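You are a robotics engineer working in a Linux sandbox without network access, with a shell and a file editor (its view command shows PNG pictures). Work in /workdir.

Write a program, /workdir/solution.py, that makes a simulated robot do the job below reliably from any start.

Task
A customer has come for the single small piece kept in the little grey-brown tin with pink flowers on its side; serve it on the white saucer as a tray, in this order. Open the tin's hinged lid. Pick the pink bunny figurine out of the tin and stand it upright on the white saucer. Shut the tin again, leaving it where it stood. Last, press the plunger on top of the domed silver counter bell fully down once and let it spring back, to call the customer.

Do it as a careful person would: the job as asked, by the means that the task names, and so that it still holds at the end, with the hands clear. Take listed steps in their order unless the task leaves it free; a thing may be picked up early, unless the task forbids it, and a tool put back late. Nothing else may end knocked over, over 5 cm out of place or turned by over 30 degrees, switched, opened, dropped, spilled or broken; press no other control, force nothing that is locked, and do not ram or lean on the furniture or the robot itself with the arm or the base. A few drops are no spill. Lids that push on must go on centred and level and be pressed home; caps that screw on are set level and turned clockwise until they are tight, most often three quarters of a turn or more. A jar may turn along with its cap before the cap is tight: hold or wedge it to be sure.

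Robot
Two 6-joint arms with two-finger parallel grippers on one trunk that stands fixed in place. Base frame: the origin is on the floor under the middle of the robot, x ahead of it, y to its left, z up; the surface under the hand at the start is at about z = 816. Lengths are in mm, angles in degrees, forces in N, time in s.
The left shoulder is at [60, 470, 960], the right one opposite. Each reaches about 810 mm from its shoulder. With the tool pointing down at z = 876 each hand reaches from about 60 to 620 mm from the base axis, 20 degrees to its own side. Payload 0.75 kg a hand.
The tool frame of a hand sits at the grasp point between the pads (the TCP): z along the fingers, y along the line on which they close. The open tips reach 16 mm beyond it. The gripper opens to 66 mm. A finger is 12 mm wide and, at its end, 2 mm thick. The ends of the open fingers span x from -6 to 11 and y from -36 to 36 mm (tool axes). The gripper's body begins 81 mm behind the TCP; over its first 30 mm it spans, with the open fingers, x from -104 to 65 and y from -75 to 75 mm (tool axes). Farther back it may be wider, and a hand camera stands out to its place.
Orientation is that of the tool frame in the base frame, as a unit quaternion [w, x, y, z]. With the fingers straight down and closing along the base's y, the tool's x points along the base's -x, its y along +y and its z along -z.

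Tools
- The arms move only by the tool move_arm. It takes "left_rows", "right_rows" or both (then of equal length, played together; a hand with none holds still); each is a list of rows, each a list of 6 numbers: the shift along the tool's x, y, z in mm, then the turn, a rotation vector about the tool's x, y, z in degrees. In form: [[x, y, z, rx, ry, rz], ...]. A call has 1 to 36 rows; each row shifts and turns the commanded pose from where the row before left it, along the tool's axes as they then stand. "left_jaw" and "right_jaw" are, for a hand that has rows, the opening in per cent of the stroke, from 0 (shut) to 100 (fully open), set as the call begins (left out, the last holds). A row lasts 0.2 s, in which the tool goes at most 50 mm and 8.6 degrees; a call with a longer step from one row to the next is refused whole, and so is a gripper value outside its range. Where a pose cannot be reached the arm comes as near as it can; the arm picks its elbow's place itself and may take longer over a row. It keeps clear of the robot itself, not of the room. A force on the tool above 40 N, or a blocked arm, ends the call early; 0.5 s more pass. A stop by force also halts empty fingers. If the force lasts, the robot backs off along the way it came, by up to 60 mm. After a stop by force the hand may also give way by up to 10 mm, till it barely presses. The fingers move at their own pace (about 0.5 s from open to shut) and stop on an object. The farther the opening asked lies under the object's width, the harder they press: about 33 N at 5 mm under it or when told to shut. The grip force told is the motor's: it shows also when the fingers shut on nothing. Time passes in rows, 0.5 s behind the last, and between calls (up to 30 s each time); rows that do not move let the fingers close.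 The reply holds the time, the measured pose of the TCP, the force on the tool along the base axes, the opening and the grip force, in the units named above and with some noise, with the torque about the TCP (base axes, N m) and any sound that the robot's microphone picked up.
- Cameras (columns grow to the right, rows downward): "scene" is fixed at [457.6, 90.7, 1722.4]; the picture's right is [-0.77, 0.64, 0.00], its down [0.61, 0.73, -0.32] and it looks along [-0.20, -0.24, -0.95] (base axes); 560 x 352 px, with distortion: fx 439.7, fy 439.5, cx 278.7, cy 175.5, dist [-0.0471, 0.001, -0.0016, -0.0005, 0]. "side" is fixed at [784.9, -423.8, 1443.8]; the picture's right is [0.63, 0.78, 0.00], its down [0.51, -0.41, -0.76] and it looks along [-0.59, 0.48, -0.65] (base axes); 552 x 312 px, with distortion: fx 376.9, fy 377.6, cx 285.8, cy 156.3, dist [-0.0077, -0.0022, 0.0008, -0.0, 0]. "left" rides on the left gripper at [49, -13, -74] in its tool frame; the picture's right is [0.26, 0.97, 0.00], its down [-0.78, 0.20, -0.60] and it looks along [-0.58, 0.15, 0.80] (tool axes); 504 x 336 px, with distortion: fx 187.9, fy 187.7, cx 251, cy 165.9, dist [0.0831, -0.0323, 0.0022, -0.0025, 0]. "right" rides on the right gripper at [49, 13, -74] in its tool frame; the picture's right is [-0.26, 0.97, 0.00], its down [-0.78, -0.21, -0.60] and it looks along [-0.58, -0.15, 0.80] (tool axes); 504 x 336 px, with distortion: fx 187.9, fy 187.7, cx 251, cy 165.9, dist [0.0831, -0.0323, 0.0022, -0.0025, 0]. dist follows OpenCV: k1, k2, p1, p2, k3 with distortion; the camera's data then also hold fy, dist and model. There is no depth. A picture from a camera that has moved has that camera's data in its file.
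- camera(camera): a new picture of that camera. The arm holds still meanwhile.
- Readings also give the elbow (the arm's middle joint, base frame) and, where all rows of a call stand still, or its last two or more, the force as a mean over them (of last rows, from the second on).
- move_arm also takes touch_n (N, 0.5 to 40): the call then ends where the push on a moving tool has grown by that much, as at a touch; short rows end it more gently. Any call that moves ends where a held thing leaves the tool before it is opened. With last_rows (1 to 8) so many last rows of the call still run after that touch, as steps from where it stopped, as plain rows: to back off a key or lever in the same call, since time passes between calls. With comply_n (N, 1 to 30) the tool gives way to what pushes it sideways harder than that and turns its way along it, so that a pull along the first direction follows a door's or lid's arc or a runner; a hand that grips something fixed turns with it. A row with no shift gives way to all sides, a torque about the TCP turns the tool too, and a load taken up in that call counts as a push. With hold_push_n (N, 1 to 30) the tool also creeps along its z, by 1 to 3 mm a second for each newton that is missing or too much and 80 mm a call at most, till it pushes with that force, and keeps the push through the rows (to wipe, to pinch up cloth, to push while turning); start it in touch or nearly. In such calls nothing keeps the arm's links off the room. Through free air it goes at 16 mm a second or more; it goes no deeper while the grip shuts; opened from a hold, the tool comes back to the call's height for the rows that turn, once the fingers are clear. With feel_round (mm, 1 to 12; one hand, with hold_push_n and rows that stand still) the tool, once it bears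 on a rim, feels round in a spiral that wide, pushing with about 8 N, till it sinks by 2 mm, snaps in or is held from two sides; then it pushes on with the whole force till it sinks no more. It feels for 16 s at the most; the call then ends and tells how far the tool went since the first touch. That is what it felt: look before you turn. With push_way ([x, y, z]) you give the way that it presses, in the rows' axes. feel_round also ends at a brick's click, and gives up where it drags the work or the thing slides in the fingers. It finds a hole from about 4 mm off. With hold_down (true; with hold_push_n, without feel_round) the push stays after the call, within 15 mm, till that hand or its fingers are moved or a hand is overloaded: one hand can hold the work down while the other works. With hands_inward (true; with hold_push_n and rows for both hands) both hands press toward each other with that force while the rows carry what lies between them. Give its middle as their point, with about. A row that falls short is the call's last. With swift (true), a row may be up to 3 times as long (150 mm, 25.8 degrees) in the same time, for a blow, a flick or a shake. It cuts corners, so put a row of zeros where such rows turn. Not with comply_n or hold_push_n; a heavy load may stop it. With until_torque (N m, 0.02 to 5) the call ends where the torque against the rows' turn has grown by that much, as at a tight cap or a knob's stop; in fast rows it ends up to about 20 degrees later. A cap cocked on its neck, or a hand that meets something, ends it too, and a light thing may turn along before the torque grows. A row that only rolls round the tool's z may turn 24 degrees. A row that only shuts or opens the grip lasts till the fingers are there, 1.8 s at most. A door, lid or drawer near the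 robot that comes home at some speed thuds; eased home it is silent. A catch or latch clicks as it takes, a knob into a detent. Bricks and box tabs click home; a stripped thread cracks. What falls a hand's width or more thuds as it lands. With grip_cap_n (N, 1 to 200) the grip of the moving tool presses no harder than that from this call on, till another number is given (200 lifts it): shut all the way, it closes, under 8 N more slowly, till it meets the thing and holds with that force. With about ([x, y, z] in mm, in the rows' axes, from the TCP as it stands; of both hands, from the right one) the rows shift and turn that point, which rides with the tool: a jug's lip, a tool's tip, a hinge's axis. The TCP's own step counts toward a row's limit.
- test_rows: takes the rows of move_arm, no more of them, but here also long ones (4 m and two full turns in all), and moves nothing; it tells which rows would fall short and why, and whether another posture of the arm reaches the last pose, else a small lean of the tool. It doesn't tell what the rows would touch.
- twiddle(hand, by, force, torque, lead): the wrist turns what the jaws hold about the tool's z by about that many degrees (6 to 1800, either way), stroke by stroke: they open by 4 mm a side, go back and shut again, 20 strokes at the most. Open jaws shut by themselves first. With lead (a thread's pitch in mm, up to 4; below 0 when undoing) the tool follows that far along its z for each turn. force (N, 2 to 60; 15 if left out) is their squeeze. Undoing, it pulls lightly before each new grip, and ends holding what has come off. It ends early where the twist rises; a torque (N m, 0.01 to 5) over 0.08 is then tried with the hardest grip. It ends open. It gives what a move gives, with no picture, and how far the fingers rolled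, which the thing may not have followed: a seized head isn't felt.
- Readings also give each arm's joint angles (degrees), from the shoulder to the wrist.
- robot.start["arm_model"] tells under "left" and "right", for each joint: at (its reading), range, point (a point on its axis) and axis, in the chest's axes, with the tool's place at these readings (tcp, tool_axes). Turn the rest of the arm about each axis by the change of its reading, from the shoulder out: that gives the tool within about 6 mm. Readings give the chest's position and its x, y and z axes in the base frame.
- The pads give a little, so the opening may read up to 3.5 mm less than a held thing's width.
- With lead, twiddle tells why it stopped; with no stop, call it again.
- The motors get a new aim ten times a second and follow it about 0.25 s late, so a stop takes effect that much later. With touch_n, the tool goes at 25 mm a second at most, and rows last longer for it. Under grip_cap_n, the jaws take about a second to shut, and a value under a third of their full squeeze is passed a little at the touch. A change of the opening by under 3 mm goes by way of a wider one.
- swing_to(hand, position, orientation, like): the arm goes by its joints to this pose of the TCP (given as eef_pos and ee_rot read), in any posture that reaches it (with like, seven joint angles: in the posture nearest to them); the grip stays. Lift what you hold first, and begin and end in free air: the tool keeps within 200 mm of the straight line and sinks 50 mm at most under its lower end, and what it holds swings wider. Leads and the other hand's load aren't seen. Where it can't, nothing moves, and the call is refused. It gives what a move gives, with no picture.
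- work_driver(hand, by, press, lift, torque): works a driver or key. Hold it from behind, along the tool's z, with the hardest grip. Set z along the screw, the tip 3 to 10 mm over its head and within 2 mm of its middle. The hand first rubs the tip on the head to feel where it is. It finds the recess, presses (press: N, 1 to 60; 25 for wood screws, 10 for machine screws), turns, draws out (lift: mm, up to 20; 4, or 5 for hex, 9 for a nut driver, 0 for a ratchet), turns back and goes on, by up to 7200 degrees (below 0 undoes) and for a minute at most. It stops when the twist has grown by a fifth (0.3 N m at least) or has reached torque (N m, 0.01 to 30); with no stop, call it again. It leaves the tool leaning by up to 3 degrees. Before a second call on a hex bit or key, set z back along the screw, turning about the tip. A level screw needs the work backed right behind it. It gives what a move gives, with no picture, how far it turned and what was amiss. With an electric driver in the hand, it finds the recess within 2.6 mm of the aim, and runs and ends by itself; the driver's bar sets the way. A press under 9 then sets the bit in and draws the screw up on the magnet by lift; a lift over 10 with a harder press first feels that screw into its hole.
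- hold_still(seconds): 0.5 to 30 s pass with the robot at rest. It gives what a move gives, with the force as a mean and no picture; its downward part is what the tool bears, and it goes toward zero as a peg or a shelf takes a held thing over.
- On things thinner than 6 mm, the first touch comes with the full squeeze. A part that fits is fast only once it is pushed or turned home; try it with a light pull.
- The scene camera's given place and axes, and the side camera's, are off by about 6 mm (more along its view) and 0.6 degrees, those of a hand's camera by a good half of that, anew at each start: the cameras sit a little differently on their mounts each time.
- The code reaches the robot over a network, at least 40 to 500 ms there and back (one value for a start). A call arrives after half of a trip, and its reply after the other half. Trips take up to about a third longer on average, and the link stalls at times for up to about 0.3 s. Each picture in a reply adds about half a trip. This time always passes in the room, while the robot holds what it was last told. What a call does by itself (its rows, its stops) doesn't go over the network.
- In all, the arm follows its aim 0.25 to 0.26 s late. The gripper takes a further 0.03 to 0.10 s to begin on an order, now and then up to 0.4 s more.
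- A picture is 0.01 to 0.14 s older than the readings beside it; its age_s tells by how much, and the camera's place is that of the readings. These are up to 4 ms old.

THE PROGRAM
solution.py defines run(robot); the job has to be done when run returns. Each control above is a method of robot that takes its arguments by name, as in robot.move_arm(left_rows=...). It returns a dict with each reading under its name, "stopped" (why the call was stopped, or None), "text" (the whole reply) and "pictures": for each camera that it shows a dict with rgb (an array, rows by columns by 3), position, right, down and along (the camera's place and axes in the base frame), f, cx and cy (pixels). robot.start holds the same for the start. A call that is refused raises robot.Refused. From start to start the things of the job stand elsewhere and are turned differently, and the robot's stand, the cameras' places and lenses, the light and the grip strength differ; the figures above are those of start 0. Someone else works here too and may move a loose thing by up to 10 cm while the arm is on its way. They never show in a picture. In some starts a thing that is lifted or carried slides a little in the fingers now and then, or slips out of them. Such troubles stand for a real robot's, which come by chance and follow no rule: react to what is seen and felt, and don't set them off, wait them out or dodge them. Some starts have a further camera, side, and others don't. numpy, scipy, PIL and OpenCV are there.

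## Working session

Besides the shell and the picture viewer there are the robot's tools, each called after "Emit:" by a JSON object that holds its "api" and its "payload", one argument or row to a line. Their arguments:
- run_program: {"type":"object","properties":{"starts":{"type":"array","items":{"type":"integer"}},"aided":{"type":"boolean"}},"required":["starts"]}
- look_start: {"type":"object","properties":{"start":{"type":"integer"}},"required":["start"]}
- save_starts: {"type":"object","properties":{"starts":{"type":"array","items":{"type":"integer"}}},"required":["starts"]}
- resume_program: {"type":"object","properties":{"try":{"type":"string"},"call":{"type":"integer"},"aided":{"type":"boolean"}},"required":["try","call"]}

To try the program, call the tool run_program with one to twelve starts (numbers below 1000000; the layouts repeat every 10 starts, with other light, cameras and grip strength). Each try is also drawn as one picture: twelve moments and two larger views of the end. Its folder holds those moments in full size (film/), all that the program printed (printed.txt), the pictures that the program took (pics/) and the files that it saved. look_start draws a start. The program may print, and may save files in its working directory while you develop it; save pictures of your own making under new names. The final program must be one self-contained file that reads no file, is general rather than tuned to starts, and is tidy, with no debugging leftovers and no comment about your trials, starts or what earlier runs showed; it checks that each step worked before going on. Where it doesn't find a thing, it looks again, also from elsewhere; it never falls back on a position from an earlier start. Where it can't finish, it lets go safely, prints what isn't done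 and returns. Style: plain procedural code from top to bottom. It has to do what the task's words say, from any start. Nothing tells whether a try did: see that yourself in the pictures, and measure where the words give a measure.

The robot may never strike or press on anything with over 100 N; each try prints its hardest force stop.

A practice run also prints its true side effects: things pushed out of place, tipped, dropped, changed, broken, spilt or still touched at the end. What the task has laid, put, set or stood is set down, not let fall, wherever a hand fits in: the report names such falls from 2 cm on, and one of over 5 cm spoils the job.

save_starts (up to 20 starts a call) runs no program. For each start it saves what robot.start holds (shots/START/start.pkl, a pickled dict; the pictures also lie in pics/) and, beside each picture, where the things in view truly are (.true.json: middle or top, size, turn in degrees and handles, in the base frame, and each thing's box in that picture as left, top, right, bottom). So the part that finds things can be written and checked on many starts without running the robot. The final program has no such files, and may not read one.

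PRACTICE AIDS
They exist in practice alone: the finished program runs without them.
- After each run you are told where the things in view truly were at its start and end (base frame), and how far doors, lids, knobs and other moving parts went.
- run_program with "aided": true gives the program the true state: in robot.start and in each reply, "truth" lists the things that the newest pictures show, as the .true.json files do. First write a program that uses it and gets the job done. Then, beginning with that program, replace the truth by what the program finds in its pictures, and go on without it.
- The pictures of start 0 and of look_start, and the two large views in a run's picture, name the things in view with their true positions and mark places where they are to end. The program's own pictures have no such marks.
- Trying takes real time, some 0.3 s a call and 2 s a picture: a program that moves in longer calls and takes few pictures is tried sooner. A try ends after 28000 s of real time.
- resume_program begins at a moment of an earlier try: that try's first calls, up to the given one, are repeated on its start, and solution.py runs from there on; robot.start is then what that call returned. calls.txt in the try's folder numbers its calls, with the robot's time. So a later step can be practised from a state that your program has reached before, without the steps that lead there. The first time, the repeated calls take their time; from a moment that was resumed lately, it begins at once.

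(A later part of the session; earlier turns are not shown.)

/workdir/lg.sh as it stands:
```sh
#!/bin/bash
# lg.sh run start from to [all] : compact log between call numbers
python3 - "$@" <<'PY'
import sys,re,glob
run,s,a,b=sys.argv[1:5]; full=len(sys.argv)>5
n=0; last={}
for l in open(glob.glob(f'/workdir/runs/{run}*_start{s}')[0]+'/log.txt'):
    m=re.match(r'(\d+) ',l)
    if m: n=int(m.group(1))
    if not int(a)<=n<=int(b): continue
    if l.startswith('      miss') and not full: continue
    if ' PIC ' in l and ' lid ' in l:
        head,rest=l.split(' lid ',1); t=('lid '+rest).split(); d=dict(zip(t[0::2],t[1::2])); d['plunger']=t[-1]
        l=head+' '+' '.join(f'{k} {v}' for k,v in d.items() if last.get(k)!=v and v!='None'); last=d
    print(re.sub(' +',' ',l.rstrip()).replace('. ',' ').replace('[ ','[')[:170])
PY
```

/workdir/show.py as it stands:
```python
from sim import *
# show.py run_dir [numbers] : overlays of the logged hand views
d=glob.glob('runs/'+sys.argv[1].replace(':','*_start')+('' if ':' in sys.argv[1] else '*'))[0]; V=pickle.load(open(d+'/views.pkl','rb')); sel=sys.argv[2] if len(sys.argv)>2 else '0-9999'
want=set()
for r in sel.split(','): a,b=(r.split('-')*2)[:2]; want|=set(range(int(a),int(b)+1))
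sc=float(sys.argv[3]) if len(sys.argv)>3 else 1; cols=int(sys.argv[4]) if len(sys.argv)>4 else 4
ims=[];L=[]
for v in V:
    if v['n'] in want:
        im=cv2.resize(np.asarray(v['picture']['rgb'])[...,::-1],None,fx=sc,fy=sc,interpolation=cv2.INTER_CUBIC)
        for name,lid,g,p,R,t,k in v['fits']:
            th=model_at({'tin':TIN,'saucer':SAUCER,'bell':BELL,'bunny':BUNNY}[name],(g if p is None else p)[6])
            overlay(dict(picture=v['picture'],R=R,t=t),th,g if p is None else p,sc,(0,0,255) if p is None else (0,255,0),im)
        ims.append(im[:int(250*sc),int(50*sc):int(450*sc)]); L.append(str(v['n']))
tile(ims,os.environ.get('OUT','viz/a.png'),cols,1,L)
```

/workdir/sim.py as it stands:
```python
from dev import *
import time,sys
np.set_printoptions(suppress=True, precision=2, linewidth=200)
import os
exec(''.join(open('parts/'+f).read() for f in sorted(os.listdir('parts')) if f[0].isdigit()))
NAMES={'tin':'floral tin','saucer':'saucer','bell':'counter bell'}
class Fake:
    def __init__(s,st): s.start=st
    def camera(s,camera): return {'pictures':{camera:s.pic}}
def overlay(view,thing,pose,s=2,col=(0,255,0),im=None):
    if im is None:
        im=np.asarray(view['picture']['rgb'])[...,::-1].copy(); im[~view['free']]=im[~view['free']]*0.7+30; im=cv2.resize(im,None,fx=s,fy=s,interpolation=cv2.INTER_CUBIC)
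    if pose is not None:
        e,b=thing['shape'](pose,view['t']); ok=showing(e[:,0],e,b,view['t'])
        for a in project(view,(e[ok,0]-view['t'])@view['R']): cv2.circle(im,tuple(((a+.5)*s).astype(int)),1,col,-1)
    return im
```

```bash
cd /workdir && python3 sm.py 017 | cut -c1-200; ./lg.sh 017 102 40 82 | sed -E 's/\[\(.*//; s/ support//; s/offset.*//' | cut -c1-130 | grep -v ' l t'; python3 show.py 017:102 41-100 0.9 5
```

```text
100 t273 n87 |open@3 |serv@31 |shut@60 |ring@72 click pressed [-0.7 0.4 6.2] True tin0.91 in0.86 saucer1.00 held0.94 bell1.00
101 t362 n123 |open@3 |serv@31 |shut@97 |ring@109 click pressed [-1.9 0.3 5.7] True tin0.91 in0.86 held0.90 saucer1.00 bell1.00
102 t1124 n393 |open@3 |serv@39 <51 the bunny slipped out of the fingers.> <77 the bunny is not as it was.> <131 the bunny is not to be found.> <183 the bunny is not to be found.> <232 no arm can get 
103 t276 n90 |open@3 |serv@34 |shut@64 |ring@76 click pressed [-1.4 1.3 6.2] True tin0.91 in0.90 saucer1.00 held0.92 bell1.00
104 t275 n93 |open@3 |serv@34 |shut@64 |ring@78 click pressed [0.7 1. 6.9] True tin0.89 in0.91 saucer1.00 held0.94 bell1.00
105 t257 n88 |open@3 |serv@32 |shut@62 |ring@74 click pressed [-0.5 -0.2 7. ] True tin0.92 in0.87 saucer1.00 held0.93 bell1.00
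106 t257 n92 |open@3 |serv@33 |shut@64 |ring@77 click pressed [-0.4 1.1 5.5] True tin0.90 in0.84 saucer1.00 held0.94 bell1.00
107 t338 n122 |open@3 |serv@33 |shut@95 |ring@108 click pressed [-1. 0.2 6.2] True tin0.85 in0.89 held0.90 saucer1.00 bell1.00
108 t244 n90 |open@3 |serv@32 |shut@62 |ring@76 click pressed [-0.4 0.7 6.1] True tin0.92 in0.88 saucer1.00 held0.93 bell1.00
109 t278 n90 |open@3 |serv@34 |shut@64 |ring@75 click pressed [-0.4 -0.1 6.5] True tin0.88 in0.86 saucer1.00 held0.95 bell1.00
40 r t116 4 [380.4 -47.9 978.8] F [-6 -8 -0.] gap 65.7 0.1
41 PIC right
 seen tin [414.5 -42.7 815.9 0.1 0 3.1 95.8] 0.99 
 bunny in tin [418.3 -43.7 820.1 0.4 0.5 -18.5 0 ] 0.88
42 r t120 8 [424.5 -44.6 923.2] F [-15 -19 -3.] gap 45.8 0.0
43 PIC right
 seen tin [413.7 -45.8 816.2 0 -0 3.1 95.8] 0.93 
 bunny in tin [417.2 -45 820.7 0.7 0.4 1.4 0 ] 0.89
44 r t124 7 [422.7 -50.5 902 ] F [4 7 5.] gap 45.8 0.2
45 r t125 3 [424.8 -49.5 904.9] F [-1 -2 -7.] gap 45.8 0.0
46 PIC right
 seen tin [412.5 -46.4 816.5 0.1 -0.1 3.1 91.5] 0.99 
47 r t129 14 [421.8 -47.7 867.5] F [5 6 6.] gap 45.8 0.2
48 PIC right
49 r t131 4 [421.5 -47.8 867 ] F [0 2 4.] gap 33.7 17.3
50 PIC right
51 r t138 25 [420.6 -50.1 950.3] F [0 0 0.] gap 0.2 17.0 stopped in row 25 (right hand): the held thing left the tool; the command
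Trouble: the bunny slipped out of the fingers.
54 r t142 4 [420.7 -50.1 950.2] F [-0 -1 1.] gap 14.2 0.1
55 r t143 1 [420.7 -50.1 950.2] F [0 -0 1.] gap 14.2 0.1
56 r t146 10 [408.4 -50.2 970.8] F [1 -2 -9.] gap 14.2 0.0
57 r t148 7 [380.6 -53.2 982.3] F [13 20 2.] gap 65.6 0.2
58 PIC right
 seen tin [412.1 -50.4 815.9 -0 0 5.2 91.4] 1.00 
 bunny in tin [416.8 -60.6 819.9 -0 0.1 -2 0 ] 0.47
59 r t151 4 [377.4 -57.1 979.7] F [11 20 3.] gap 65.6 0.1
60 PIC right
 seen tin [412.4 -50.3 816 0 0.1 5.3 91.4] 0.99 
 bunny in tin [414.5 -62 819.9 -0 -0.4 13.6 0 ] 0.50
61 r t158 25 [267.2 -478.8 1058.8] F [5 0 -6.] gap 65.6 0.1
62 PIC scene
64 PIC left
65 PIC side
68 PIC left
70 PIC left
72 PIC left
 both [696.4 259.6 828.1 31.4 -53.6 196.2 0 ] best 0.87 0.88 
74 PIC scene
77 PIC left
 again [683.7 240 830.9 28.2 -40.3 187.8 0 ] 0.50 grasp 1
Trouble: the bunny is not as it was.
82 r t221 4 [267 -478.9 1062.9] F [2 -0 1.] gap 65.6 0.0
```

View /workdir/viz/a.png

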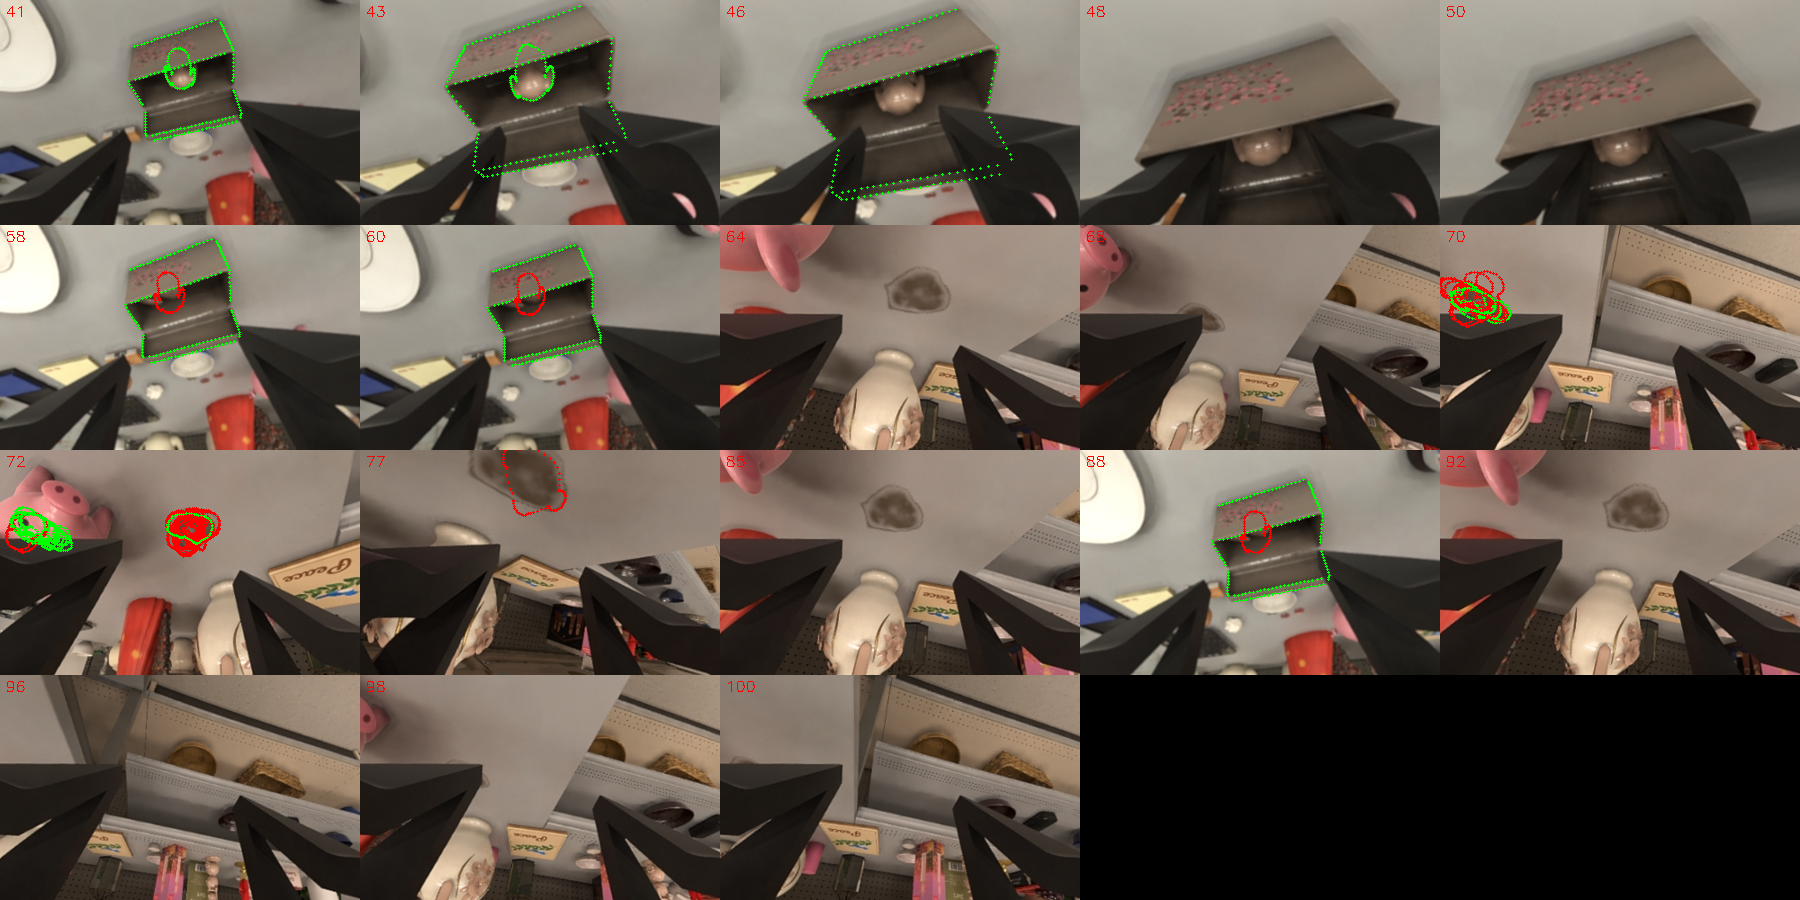

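```bash
cd /workdir && ls && wc -l parts/* && cat parts/00_head.py parts/05_shapes.py parts/10_motion.py
```

```text
__pycache__
an1.pkl
an1.py
an2.py
an3.py
an4.py
bunfit.py
bunny.npy
circ.pkl
col.py
dev.py
dq.pkl
drop.py
ed.py
fing.pkl
fing.py
fing2.py
fing3.pkl
fing3.py
h0.py
kin_test.py
lg.sh
mk.sh
mont.py
o.txt
o1.txt
o2.txt
off.pkl
old
parts
pics
play.py
play2.py
rp.py
runs
shapefit.py
shots
show.py
sim.py
sm.py
solution.py
start0
summ.py
tile.py
tp1.py
tv1.py
tv2.py
tv3.py
tv4.py
tv5.py
viz
z1.py
z2.py
z3.py
z4.py
z5.py
z6.py
z7.py
z8.py
   39 parts/00_head.py
  156 parts/05_shapes.py
  212 parts/10_motion.py
  122 parts/20_vision.py
  102 parts/25_look.py
  139 parts/30_find.py
   99 parts/40_lid.py
  391 parts/50_bunny.py
   87 parts/60_bell.py
   46 parts/dev.py
 1393 total
"""Serves the bunny figurine from the floral tin on the saucer, shuts the tin and rings the counter bell."""
import cv2
import numpy as np
from scipy.spatial.transform import Rotation

X, Y, Z = np.eye(3)
DOWN = np.diag([-1.0, 1.0, -1.0])


class Trouble(Exception):
    """A step could not be done."""


# ---------------------------------------------------------------- geometry

def turn(axis, degrees=1.0):
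    return Rotation.from_rotvec(np.asarray(axis, float) * degrees, degrees=True).as_matrix()


def turn_vector(R):
    return Rotation.from_matrix(R).as_rotvec(degrees=True)


def length(v):
    return float(np.linalg.norm(v))



def unit(vectors):
    return vectors / np.linalg.norm(vectors, axis=-1, keepdims=True)


def ramp(value, zero, one):
    return np.clip((value - zero) / (one - zero), 0, 1)


def pitched(degrees):
    """The fingers closing along y and pointing so far from straight down toward x."""
    return turn(Y, -degrees) @ DOWN


# ---------------------------------------------------------------- the shapes of the things
# A pose is [x, y, z of the foot's middle, tilt about x, tilt about y, turn, the lid's angle].
# The x axis of the tin and of the bunny points to the back.
# An edge is a row of five vectors: a point, the step to the next one, the way to its lighter side,
# and the normals of the two faces that meet in it.

TABLE = 816.0
TIN_HALF = np.array([19.6, 52.1])
TIN_FLOOR, TIN_RIM, TIN_TOP, TIN_WALL = 4.0, 60.0, 71.2, 1.6
HINGE = np.array([20.4, 0.0, 59.1])
LID_SHUT, LID_AJAR, LID_OPEN = 2.5, 24.0, 89.0      # degrees up to which it is shut, from which it is ajar and open
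SAUCER_RADII, SAUCER_HEIGHTS = (30.0, 75.2, 76.0), (6.0, 19.0, 0.0)
PLUNGER_TOP, PLUNGER_TRAVEL = 60.0, 6.0
BUNNY_PARTS = np.array([    # ellipsoids: middle, radii, tilt about x and y
    [0.0, 0.0, 9.9, 12.9, 12.8, 13.3, 0.0, 0.0],            # belly
    [0.0, 0.0, 23.7, 8.8, 9.8, 11.4, 0.0, 0.0],             # chest
    [-0.9, 0.0, 44.4, 10.0, 11.6, 10.5, 0.0, 0.0],          # head
    [-8.8, 0.0, 41.6, 4.9, 4.6, 4.8, 0.0, 0.0],             # snout
    [-14.0, 0.0, 20.9, 4.8, 5.4, 6.3, 0.0, 0.0],            # paws
    [0.2, 13.6, 37.8, 4.7, 2.5, 13.7, 11.6, 0.0],           # ears
    [0.2, -13.6, 37.8, 4.7, 2.5, 13.7, -11.6, 0.0],
    [-8.2, 6.2, 26.2, 3.1, 3.4, 11.8, -33.3, 54.5],         # arms
    [-8.2, -6.2, 26.2, 3.1, 3.4, 11.8, 33.3, 54.5]])
BUNNY_MIDDLE, BUNNY_HEAD = np.array([0.0, 0.0, 27.0]), np.array([0.0, 0.0, 42.0])


def frame(pose):
    return pose[:3], turn([pose[3], pose[4], 0]) @ turn(Z, pose[5])


def pose_of(origin, R):
    tilt = turn_vector(righting(R).T)
    return np.r_[origin, tilt[:2], turn_vector(righting(R) @ R)[2], 0]


def righting(R):
    """The least turn that makes the z axis of R point up."""
    axis = np.cross(R[:, 2], Z)
    return turn(axis / (length(axis) + 1e-12), np.degrees(np.arctan2(length(axis), R[2, 2])))


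def point_of(pose, point):
    origin, R = frame(pose)
    return origin + R @ point


def seen_from(pose, points):
    origin, R = frame(pose)
    return (points - origin) @ R


def placed(edges, origin, R):
    edges = edges @ R.T
    edges[:, 0] += origin
    return edges


def stretch(a, b, lighter, faces=(Z, -Z), spacing=4.0):
    """Edges along a straight line; with opposite faces they show from every side."""
    count = max(1, round(length(b - a) / spacing))
    step = (b - a) / count
    return [[a + step * (i + 0.5), step, lighter, *faces] for i in range(count)]


def sides(half, chamfer):
    """Start, end and outward normal of each side of a rectangle with cut corners."""
    (a, b), c = half, chamfer
    corners = np.array([[a, c - b, 0], [a, b - c, 0], [a - c, b, 0], [c - a, b, 0]])
    corners = np.vstack([corners, -corners])
    return [(p, q, np.cross(q - p, Z) / length(q - p)) for p, q in zip(corners, np.roll(corners, -1, 0))]


def case(low, high, hinged=None):
    """The outer edges of a piece of the tin, but for the one at the back at the height `hinged`."""
    edges, walls = [], sides(TIN_HALF, 3.2)
    for (a, b, out), (_, _, before) in zip(walls, walls[-1:] + walls):
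        edges += stretch(a + low * Z, a + high * Z, out + before, (out, before))
        for height, face in ((low, -Z), (high, Z)):
            if height != hinged or out[0] < 0.5:
                edges += stretch(a + height * Z, b + height * Z, out + face, (out, face))
    return edges


def lip(inset, height, lighter):
    """The edge at which the tin's front borders on its dark inside."""
    middle = np.array([inset - TIN_HALF[0], 0, height])
    return stretch(middle - 46 * Y, middle + 46 * Y, lighter)


def ring(radius, height, lighter, slope=None):
    """A level circle, lighter outside (1) or inside (-1); with a slope it is the foot of a wall that may hide it."""
    edges = []
    for angle in np.linspace(0, 360, round(radius * 1.5), endpoint=False):
        out = turn(Z, angle) @ X
        faces = (Z, -Z) if slope is None else (out + slope * Z, -Z)
        edges.append([radius * out + height * Z, 4.2 * np.cross(Z, out), lighter * out, *faces])
    return edges


SHUT_EDGES = np.array(case(0.9, TIN_TOP))
BODY_EDGES = np.array(case(0.9, TIN_RIM, TIN_RIM) + lip(TIN_WALL, TIN_RIM, -X - 0.5 * Z))
LID_EDGES = np.array(case(TIN_RIM + 0.7, TIN_TOP, TIN_RIM + 0.7) + lip(0.4, TIN_RIM + 0.7, Z))
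SAUCER_EDGES = np.array(ring(SAUCER_RADII[1], SAUCER_HEIGHTS[1], -1))
BELL_EDGES = np.array(ring(43.7, 0.0, 1, 0.25) + ring(37.5, 15.8, -1, 0.25))
BUNNY_AXES = np.array([turn([part[6], part[7], 0]) * part[3:6] for part in BUNNY_PARTS])


def open_tin_shape(pose, eye):
    """Edges, and the boxes (origin, axes, foot, top) that may hide them."""
    origin, R = frame(pose)
    swung = R @ turn(Y, pose[6])
    lid = origin + R @ HINGE - swung @ HINGE, swung
    return (np.vstack([placed(BODY_EDGES, origin, R), placed(LID_EDGES, *lid)]),
            [(origin, R, 0, TIN_RIM), (*lid, TIN_RIM + 1, TIN_TOP)])


def bunny_shape(pose, eye, lighter=1):
    """The outlines of the bunny's parts as seen from the eye; they do not show where they overlap another part."""
    origin, R = frame(pose)
    eye, shrink = (eye - origin) @ R, np.linalg.inv(BUNNY_AXES)
    eyes = np.einsum('kij,kj->ki', shrink, eye - BUNNY_PARTS[:, :3])[:, None]
    distances = np.linalg.norm(eyes, axis=2, keepdims=True)
    first = unit(np.cross(eyes, [0.3, 0.9, 0.1]))
    angles = np.linspace(0, 2 * np.pi, 28, endpoint=False)[:, None]
    outward = np.cos(angles) * first + np.sin(angles) * np.cross(unit(eyes), first)
    rim = eyes / distances ** 2 + outward * np.sqrt(1 - 1 / distances ** 2)
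    points = (BUNNY_PARTS[:, None, :3] + rim @ BUNNY_AXES.transpose(0, 2, 1)).reshape(-1, 3)
    steps = (np.cross(unit(eyes), outward) @ BUNNY_AXES.transpose(0, 2, 1)).reshape(-1, 3) * angles[1]
    rays = unit((points - eye) @ shrink.transpose(0, 2, 1))
    covered = (np.linalg.norm(np.cross(rays, eyes), axis=2) < 0.999).any(0)
    facing = unit(eye - points)
    edges = np.stack([points, steps, lighter * unit(rim @ shrink).reshape(-1, 3), facing,
                      np.where(covered[:, None], facing, -facing)], 1)
    return placed(edges, origin, R), []


def rigid(edges):
    return lambda pose, eye: (placed(edges, *frame(pose)), [])


# `likeness` rates the step in log brightness and log warmth from an edge's darker side to its lighter one.
TIN = {'name': 'tin', 'shape': rigid(SHUT_EDGES), 'margin': 6.0,
       'likeness': lambda light, warm: ramp(light, 0.0, 0.15) * ramp(-warm, 0.03, 0.12) * ramp(-warm, 0.7, 0.45)}
SAUCER = {'name': 'saucer', 'shape': rigid(SAUCER_EDGES), 'margin': 8.0,
          'likeness': lambda light, warm: ramp(light, 0.03, 0.14) * ramp(np.abs(warm), 0.25, 0.12)}
BELL = {'name': 'bell', 'shape': rigid(BELL_EDGES), 'margin': 3.5,
        'likeness': lambda light, warm: ramp(light, 0.15, 0.6) * ramp(np.abs(warm), 0.5, 0.25)}
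BUNNY = {'shape': bunny_shape, 'margin': 2.0, 'likeness': lambda light, warm: ramp(-warm, 0.08, 0.22)}
BUNNY_IN_TIN = {'shape': lambda pose, eye: bunny_shape(pose, eye, -1), 'margin': 2.0,
                'likeness': lambda light, warm: ramp(light, 0.1, 0.4)}


def model_at(thing, lid):
    return dict(thing, shape=open_tin_shape) if lid > LID_SHUT else thing


# ---------------------------------------------------------------- moving the arms

JOINTS = [0, 1, 3, 4, 5, 6]                                 # the readings that belong to joints which turn
HAND_LENGTH = 200.0                                         # from the wrist to the grasp point
EASY_REACH, REACH, FULL_REACH = 565.0, 580.0, 598.0         # of the wrist; near the full one, friction reads as a great force
PLAY = np.array([0.15, 0.35, 0.35, 0.13, 0.18, 0.15])       # degrees by which friction makes a joint trail its command
PLAY_BY_REACH = np.array([0, 0.0015, 0, 0, 0, 0])           # and by how much more for each mm that the arm reaches out
OFFSET_SPREAD = np.array([2.0, 1.5, 2.0, 4.0, 3.0, 3.5])    # degrees by which a joint may lie from its reading
TIP_FRONT = np.array([10.0, 0.0, 16.0])                     # points midway between the fingers, in the tool's axes
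TIP_MIDDLE = np.array([3.0, 0.0, 16.0])
FINGER_BACK = np.array([-4.5, 0.0, 9.0])
WRIST = np.array([0.0, 0.0, -HAND_LENGTH])
STROKE = 66.0


def make_arm(robot, name):
    model = robot.start['arm_model'][name]
    chest, origin = np.array(robot.start['chest axes']).T, np.array(robot.start['chest position'])
    arm = {'robot': robot, 'name': name, 'side': 1 if name == 'left' else -1,
           'at': np.array(model['at'])[JOINTS], 'range': np.array(model['range'])[JOINTS],
           'points': np.array(model['point'])[JOINTS] @ chest.T + origin,
           'axes': unit(np.array(model['axis'])[JOINTS] @ chest.T),
           'tcp': chest @ model['tcp'] + origin,
           'tool': Rotation.from_matrix(chest @ np.array(model['tool_axes']).T).as_matrix(),
           'slack': np.zeros(6), 'offset': np.zeros(6), 'calibrated': False, 'load': None}
    take_readings(arm, robot.start)
    picture = robot.start['pictures'][name]
    arm['camera_axes'] = arm['R'].T @ camera_axes(picture)
    arm['camera_told'] = arm['camera_place'] = arm['R'].T @ (picture['position'] - arm['p'])
    sway = forward(arm, arm['q'])[2][:3] / 8
    arm['information'] = np.diag(1 / OFFSET_SPREAD ** 2) + sway.T @ sway
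    return arm


def forward(arm, q):
    """Place, axes and Jacobian of the tool at these joint angles."""
    R, t, points, axes = np.eye(3), np.zeros(3), [], []
    turns = Rotation.from_rotvec(arm['axes'] * (q - arm['at'])[:, None], degrees=True).as_matrix()
    for point, axis, Q in zip(arm['points'], arm['axes'], turns):
        points.append(R @ point + t)
        axes.append(R @ axis)
        t, R = t + R @ (point - Q @ point), R @ Q
    p = R @ arm['tcp'] + t
    return p, R @ arm['tool'], np.vstack([np.radians(np.cross(axes, p - np.array(points))).T, np.transpose(axes)])


def inverse(arm, p, R, q):
    """The joint angles near q that give this pose."""
    for _ in range(40):
        p1, R1, jacobian = forward(arm, q)
        miss = np.r_[p - p1, turn_vector(R @ R1.T)]
        if length(miss) < 0.01:
            return q
        step = np.linalg.lstsq(jacobian, miss, rcond=None)[0]
        q = q + step * min(1.0, 15 / np.abs(step).max())
    raise Trouble(f"the {arm['name']} arm does not reach {np.round(p)}")


def posture(arm, p, R):
    """The joint angles for this pose with the elbow up and the wrist bent down, as at the start."""
    q, first = arm['at'], arm['tcp'] + arm['tool'] @ WRIST
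    for share in (0.25, 0.5, 0.75, 1):
        turned = turn(turn_vector(righting(-R).T), share) @ DOWN if share < 1 else R
        q = inverse(arm, first + share * (p + R @ WRIST - first) - turned @ WRIST, turned, q)
    return (q + 180) % 360 - 180


def within_limits(arm, q, spare):
    """Whether the joints are clear of their ends, and the wrist is bent enough to turn every way."""
    return bool(np.all((q > arm['range'][:, 0] + spare) & (q < arm['range'][:, 1] - spare))) and q[4] > 5 + 3 * spare


def stretch_of(arm, p, R):
    return length(p + R @ WRIST - arm['points'][1])


def reaches(arm, p, R, reach=REACH):
    try:
        return stretch_of(arm, p, R) <= reach and within_limits(arm, posture(arm, p, R) - arm['offset'], 5)
    except Trouble:
        return False


def leaned(arm, point, R, held=np.zeros(3)):
    """The pose that puts the tool's point `held` at this point, leaning from R no more than the reach asks."""
    axis = unit(np.cross(point - arm['points'][1], Z))
    for reach in (EASY_REACH, FULL_REACH):
        for lean in sorted(range(-40, 62, 2), key=abs):
            tilted = turn(axis, lean) @ R
            if tilted[2, 2] < -0.3 and reaches(arm, point - tilted @ held, tilted, reach):
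                return point - tilted @ held, tilted
    raise Trouble(f"the {arm['name']} arm does not reach {np.round(point)}")


def update_pose(arm):
    """Where the tool truly is: the joints' readings plus the offsets that the hand's pictures have shown."""
    arm['p'], arm['R'], _ = forward(arm, arm['q'] + arm['offset'])


def take_readings(arm, reply):
    name = arm['name']
    w, x, y, z = reply[name + '_ee_rot']
    arm['q'] = inverse(arm, np.array(reply[name + '_eef_pos']), Rotation.from_quat([x, y, z, w]).as_matrix(),
                       np.array(reply[name + '_joint angles'])[JOINTS])
    update_pose(arm)
    arm['gap'], arm['squeeze'] = reply[name + '_finger_gap'], reply[name + '_gripper_force']
    arm['force'] = np.array(reply[name + '_ft_force'])
    if arm['gap'] < 15:
        arm['load'] = None


def follow(arm, poses, gap, rest, **options):
    """Leads the tool through the poses in one call, taking up each joint's play in the way that it turns.

    The slack, from -1 to 1, tells where in its play a joint's command lies.
    """
    play = PLAY + PLAY_BY_REACH * length((arm['p'] + arm['R'] @ WRIST - arm['points'][1])[:2])
    q, turned_at, slack, rows = arm['q'], arm['q'], arm['slack'], []
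    p0, R0, _ = forward(arm, q + slack * play)
    for p, R in poses:
        goal = inverse(arm, p, R, q + arm['offset']) - arm['offset']
        if not within_limits(arm, goal, 0):
            raise Trouble(f"the {arm['name']} arm has no good posture for {np.round(p)}")
        turning = np.abs(goal - q) > 0.07
        turned_at = np.where(turning & ((goal - q) * slack < 0), q, turned_at)
        slack, q = np.where(turning, np.sign(goal - q), slack), np.where(turning, goal, q)
        p1, R1, _ = forward(arm, q + slack * play)
        rows.append([float(v) for v in (*(R0.T @ (p1 - p0)), *turn_vector(R0.T @ R1))])
        p0, R0 = p1, R1
    options[arm['name'] + '_rows'] = rows + [[0.0] * 6] * rest
    if gap is not None:
        options[arm['name'] + '_jaw'] = 100 * float(gap) / STROKE
    reply = arm['robot'].move_arm(**options)
    take_readings(arm, reply)
    arm['goal'] = q  # DEV
    dragged = (np.abs(slack) == 1) & ((arm['q'] - turned_at) * slack > 0.3)
    arm['slack'] = np.where(dragged, slack, np.clip(slack + (q - arm['q']) / play, -1, 1))
    return reply


def lead(arm, poses, gap=None, rest=1, **options):
    """Follows any number of poses and gives the text of the replies.

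    It gives up if the arm is stopped, but goes on a few times where the arm is so stretched that friction may do that.
    """
    loaded, texts, stops = arm['load'] is not None, '', 0
    while True:
        reply = follow(arm, poses[:34], gap, rest, **options)
        texts, passed = texts + reply['text'], 34
        if loaded and arm['load'] is None:
            raise Trouble('the bunny slipped out of the fingers')
        if reply['stopped'] or 'out of reach' in reply['text']:
            arm['slack'], stops = np.zeros(6), stops + 1
            if not (poses and reply['stopped'] and stops < 4 and stretch_of(arm, arm['p'], arm['R']) > EASY_REACH):
                raise Trouble(f"the {arm['name']} arm was stopped: {reply['stopped'] or 'out of reach'}")
            passed = np.argmin([length(p - arm['p']) + length(turn_vector(R @ arm['R'].T)) for p, R in poses[:34]])
        poses = poses[passed:]
        if not poses:
            return texts


def line(arm, p, R, speed):
    """Poses that take the tool straight to its place, at most `speed` mm a row and eased at both ends.

    Where the wrist would get out of reach on the way, the line bends toward the shoulder.
    """
    now, goal, shoulder = arm['q'] + arm['offset'], posture(arm, p, R), arm['points'][1]
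    reach = max(EASY_REACH, stretch_of(arm, arm['p'], arm['R']), stretch_of(arm, p, R))
    span = max(length(p - arm['p']), length(turn_vector(R @ arm['R'].T)) * 6, np.abs(goal - now)[3:].max() * 5)
    count = int(max(1, np.ceil(1.6 * span / speed), np.ceil(np.sqrt(span) * 0.8)))
    poses = []
    for share in (1 - np.cos(np.pi * np.arange(1, count + 1) / count)) / 2:
        place, turned = arm['p'] + share * (p - arm['p']), forward(arm, now + share * (goal - now))[1]
        wrist = place + turned @ WRIST - shoulder
        beyond = max(0, 1 - np.sqrt(reach ** 2 - wrist[2] ** 2) / length(wrist[:2]))
        poses.append((place - beyond * wrist * [1, 1, 0], turned))
    return poses


def go(arm, p, R, speed=30, within=np.inf, gap=None):
    """Moves to a pose, and corrects till the tool is within so many mm of it."""
    heard = lead(arm, line(arm, p, R, speed), gap)
    for _ in range(4):
        if length(arm['p'] - p) < within:
            break
        lead(arm, line(arm, p, R, speed))
    return heard


def grip(arm, force):
    lead(arm, [], 0, 4, grip_cap_n=force)


def let_go(arm, gap):
    arm['load'] = None
    lead(arm, [], gap, 4)
    lead(arm, [], gap, 1, grip_cap_n=200)


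def feel_down(arm, depth, step=2.5):
    """Lowers the tool a step at a time, by `depth` at most; tells whether something held it up."""
    p, R = arm['p'], arm['R']
    for _ in range(int(depth / step) + 3):
        before = arm['p'][2]
        lead(arm, [(np.r_[p[:2], before - step * share], R) for share in (0.5, 1)])
        if before - arm['p'][2] < 0.6 * step and arm['force'][2] > 9:
            return True
        if arm['p'][2] < p[2] - depth:
            break
    return False
```

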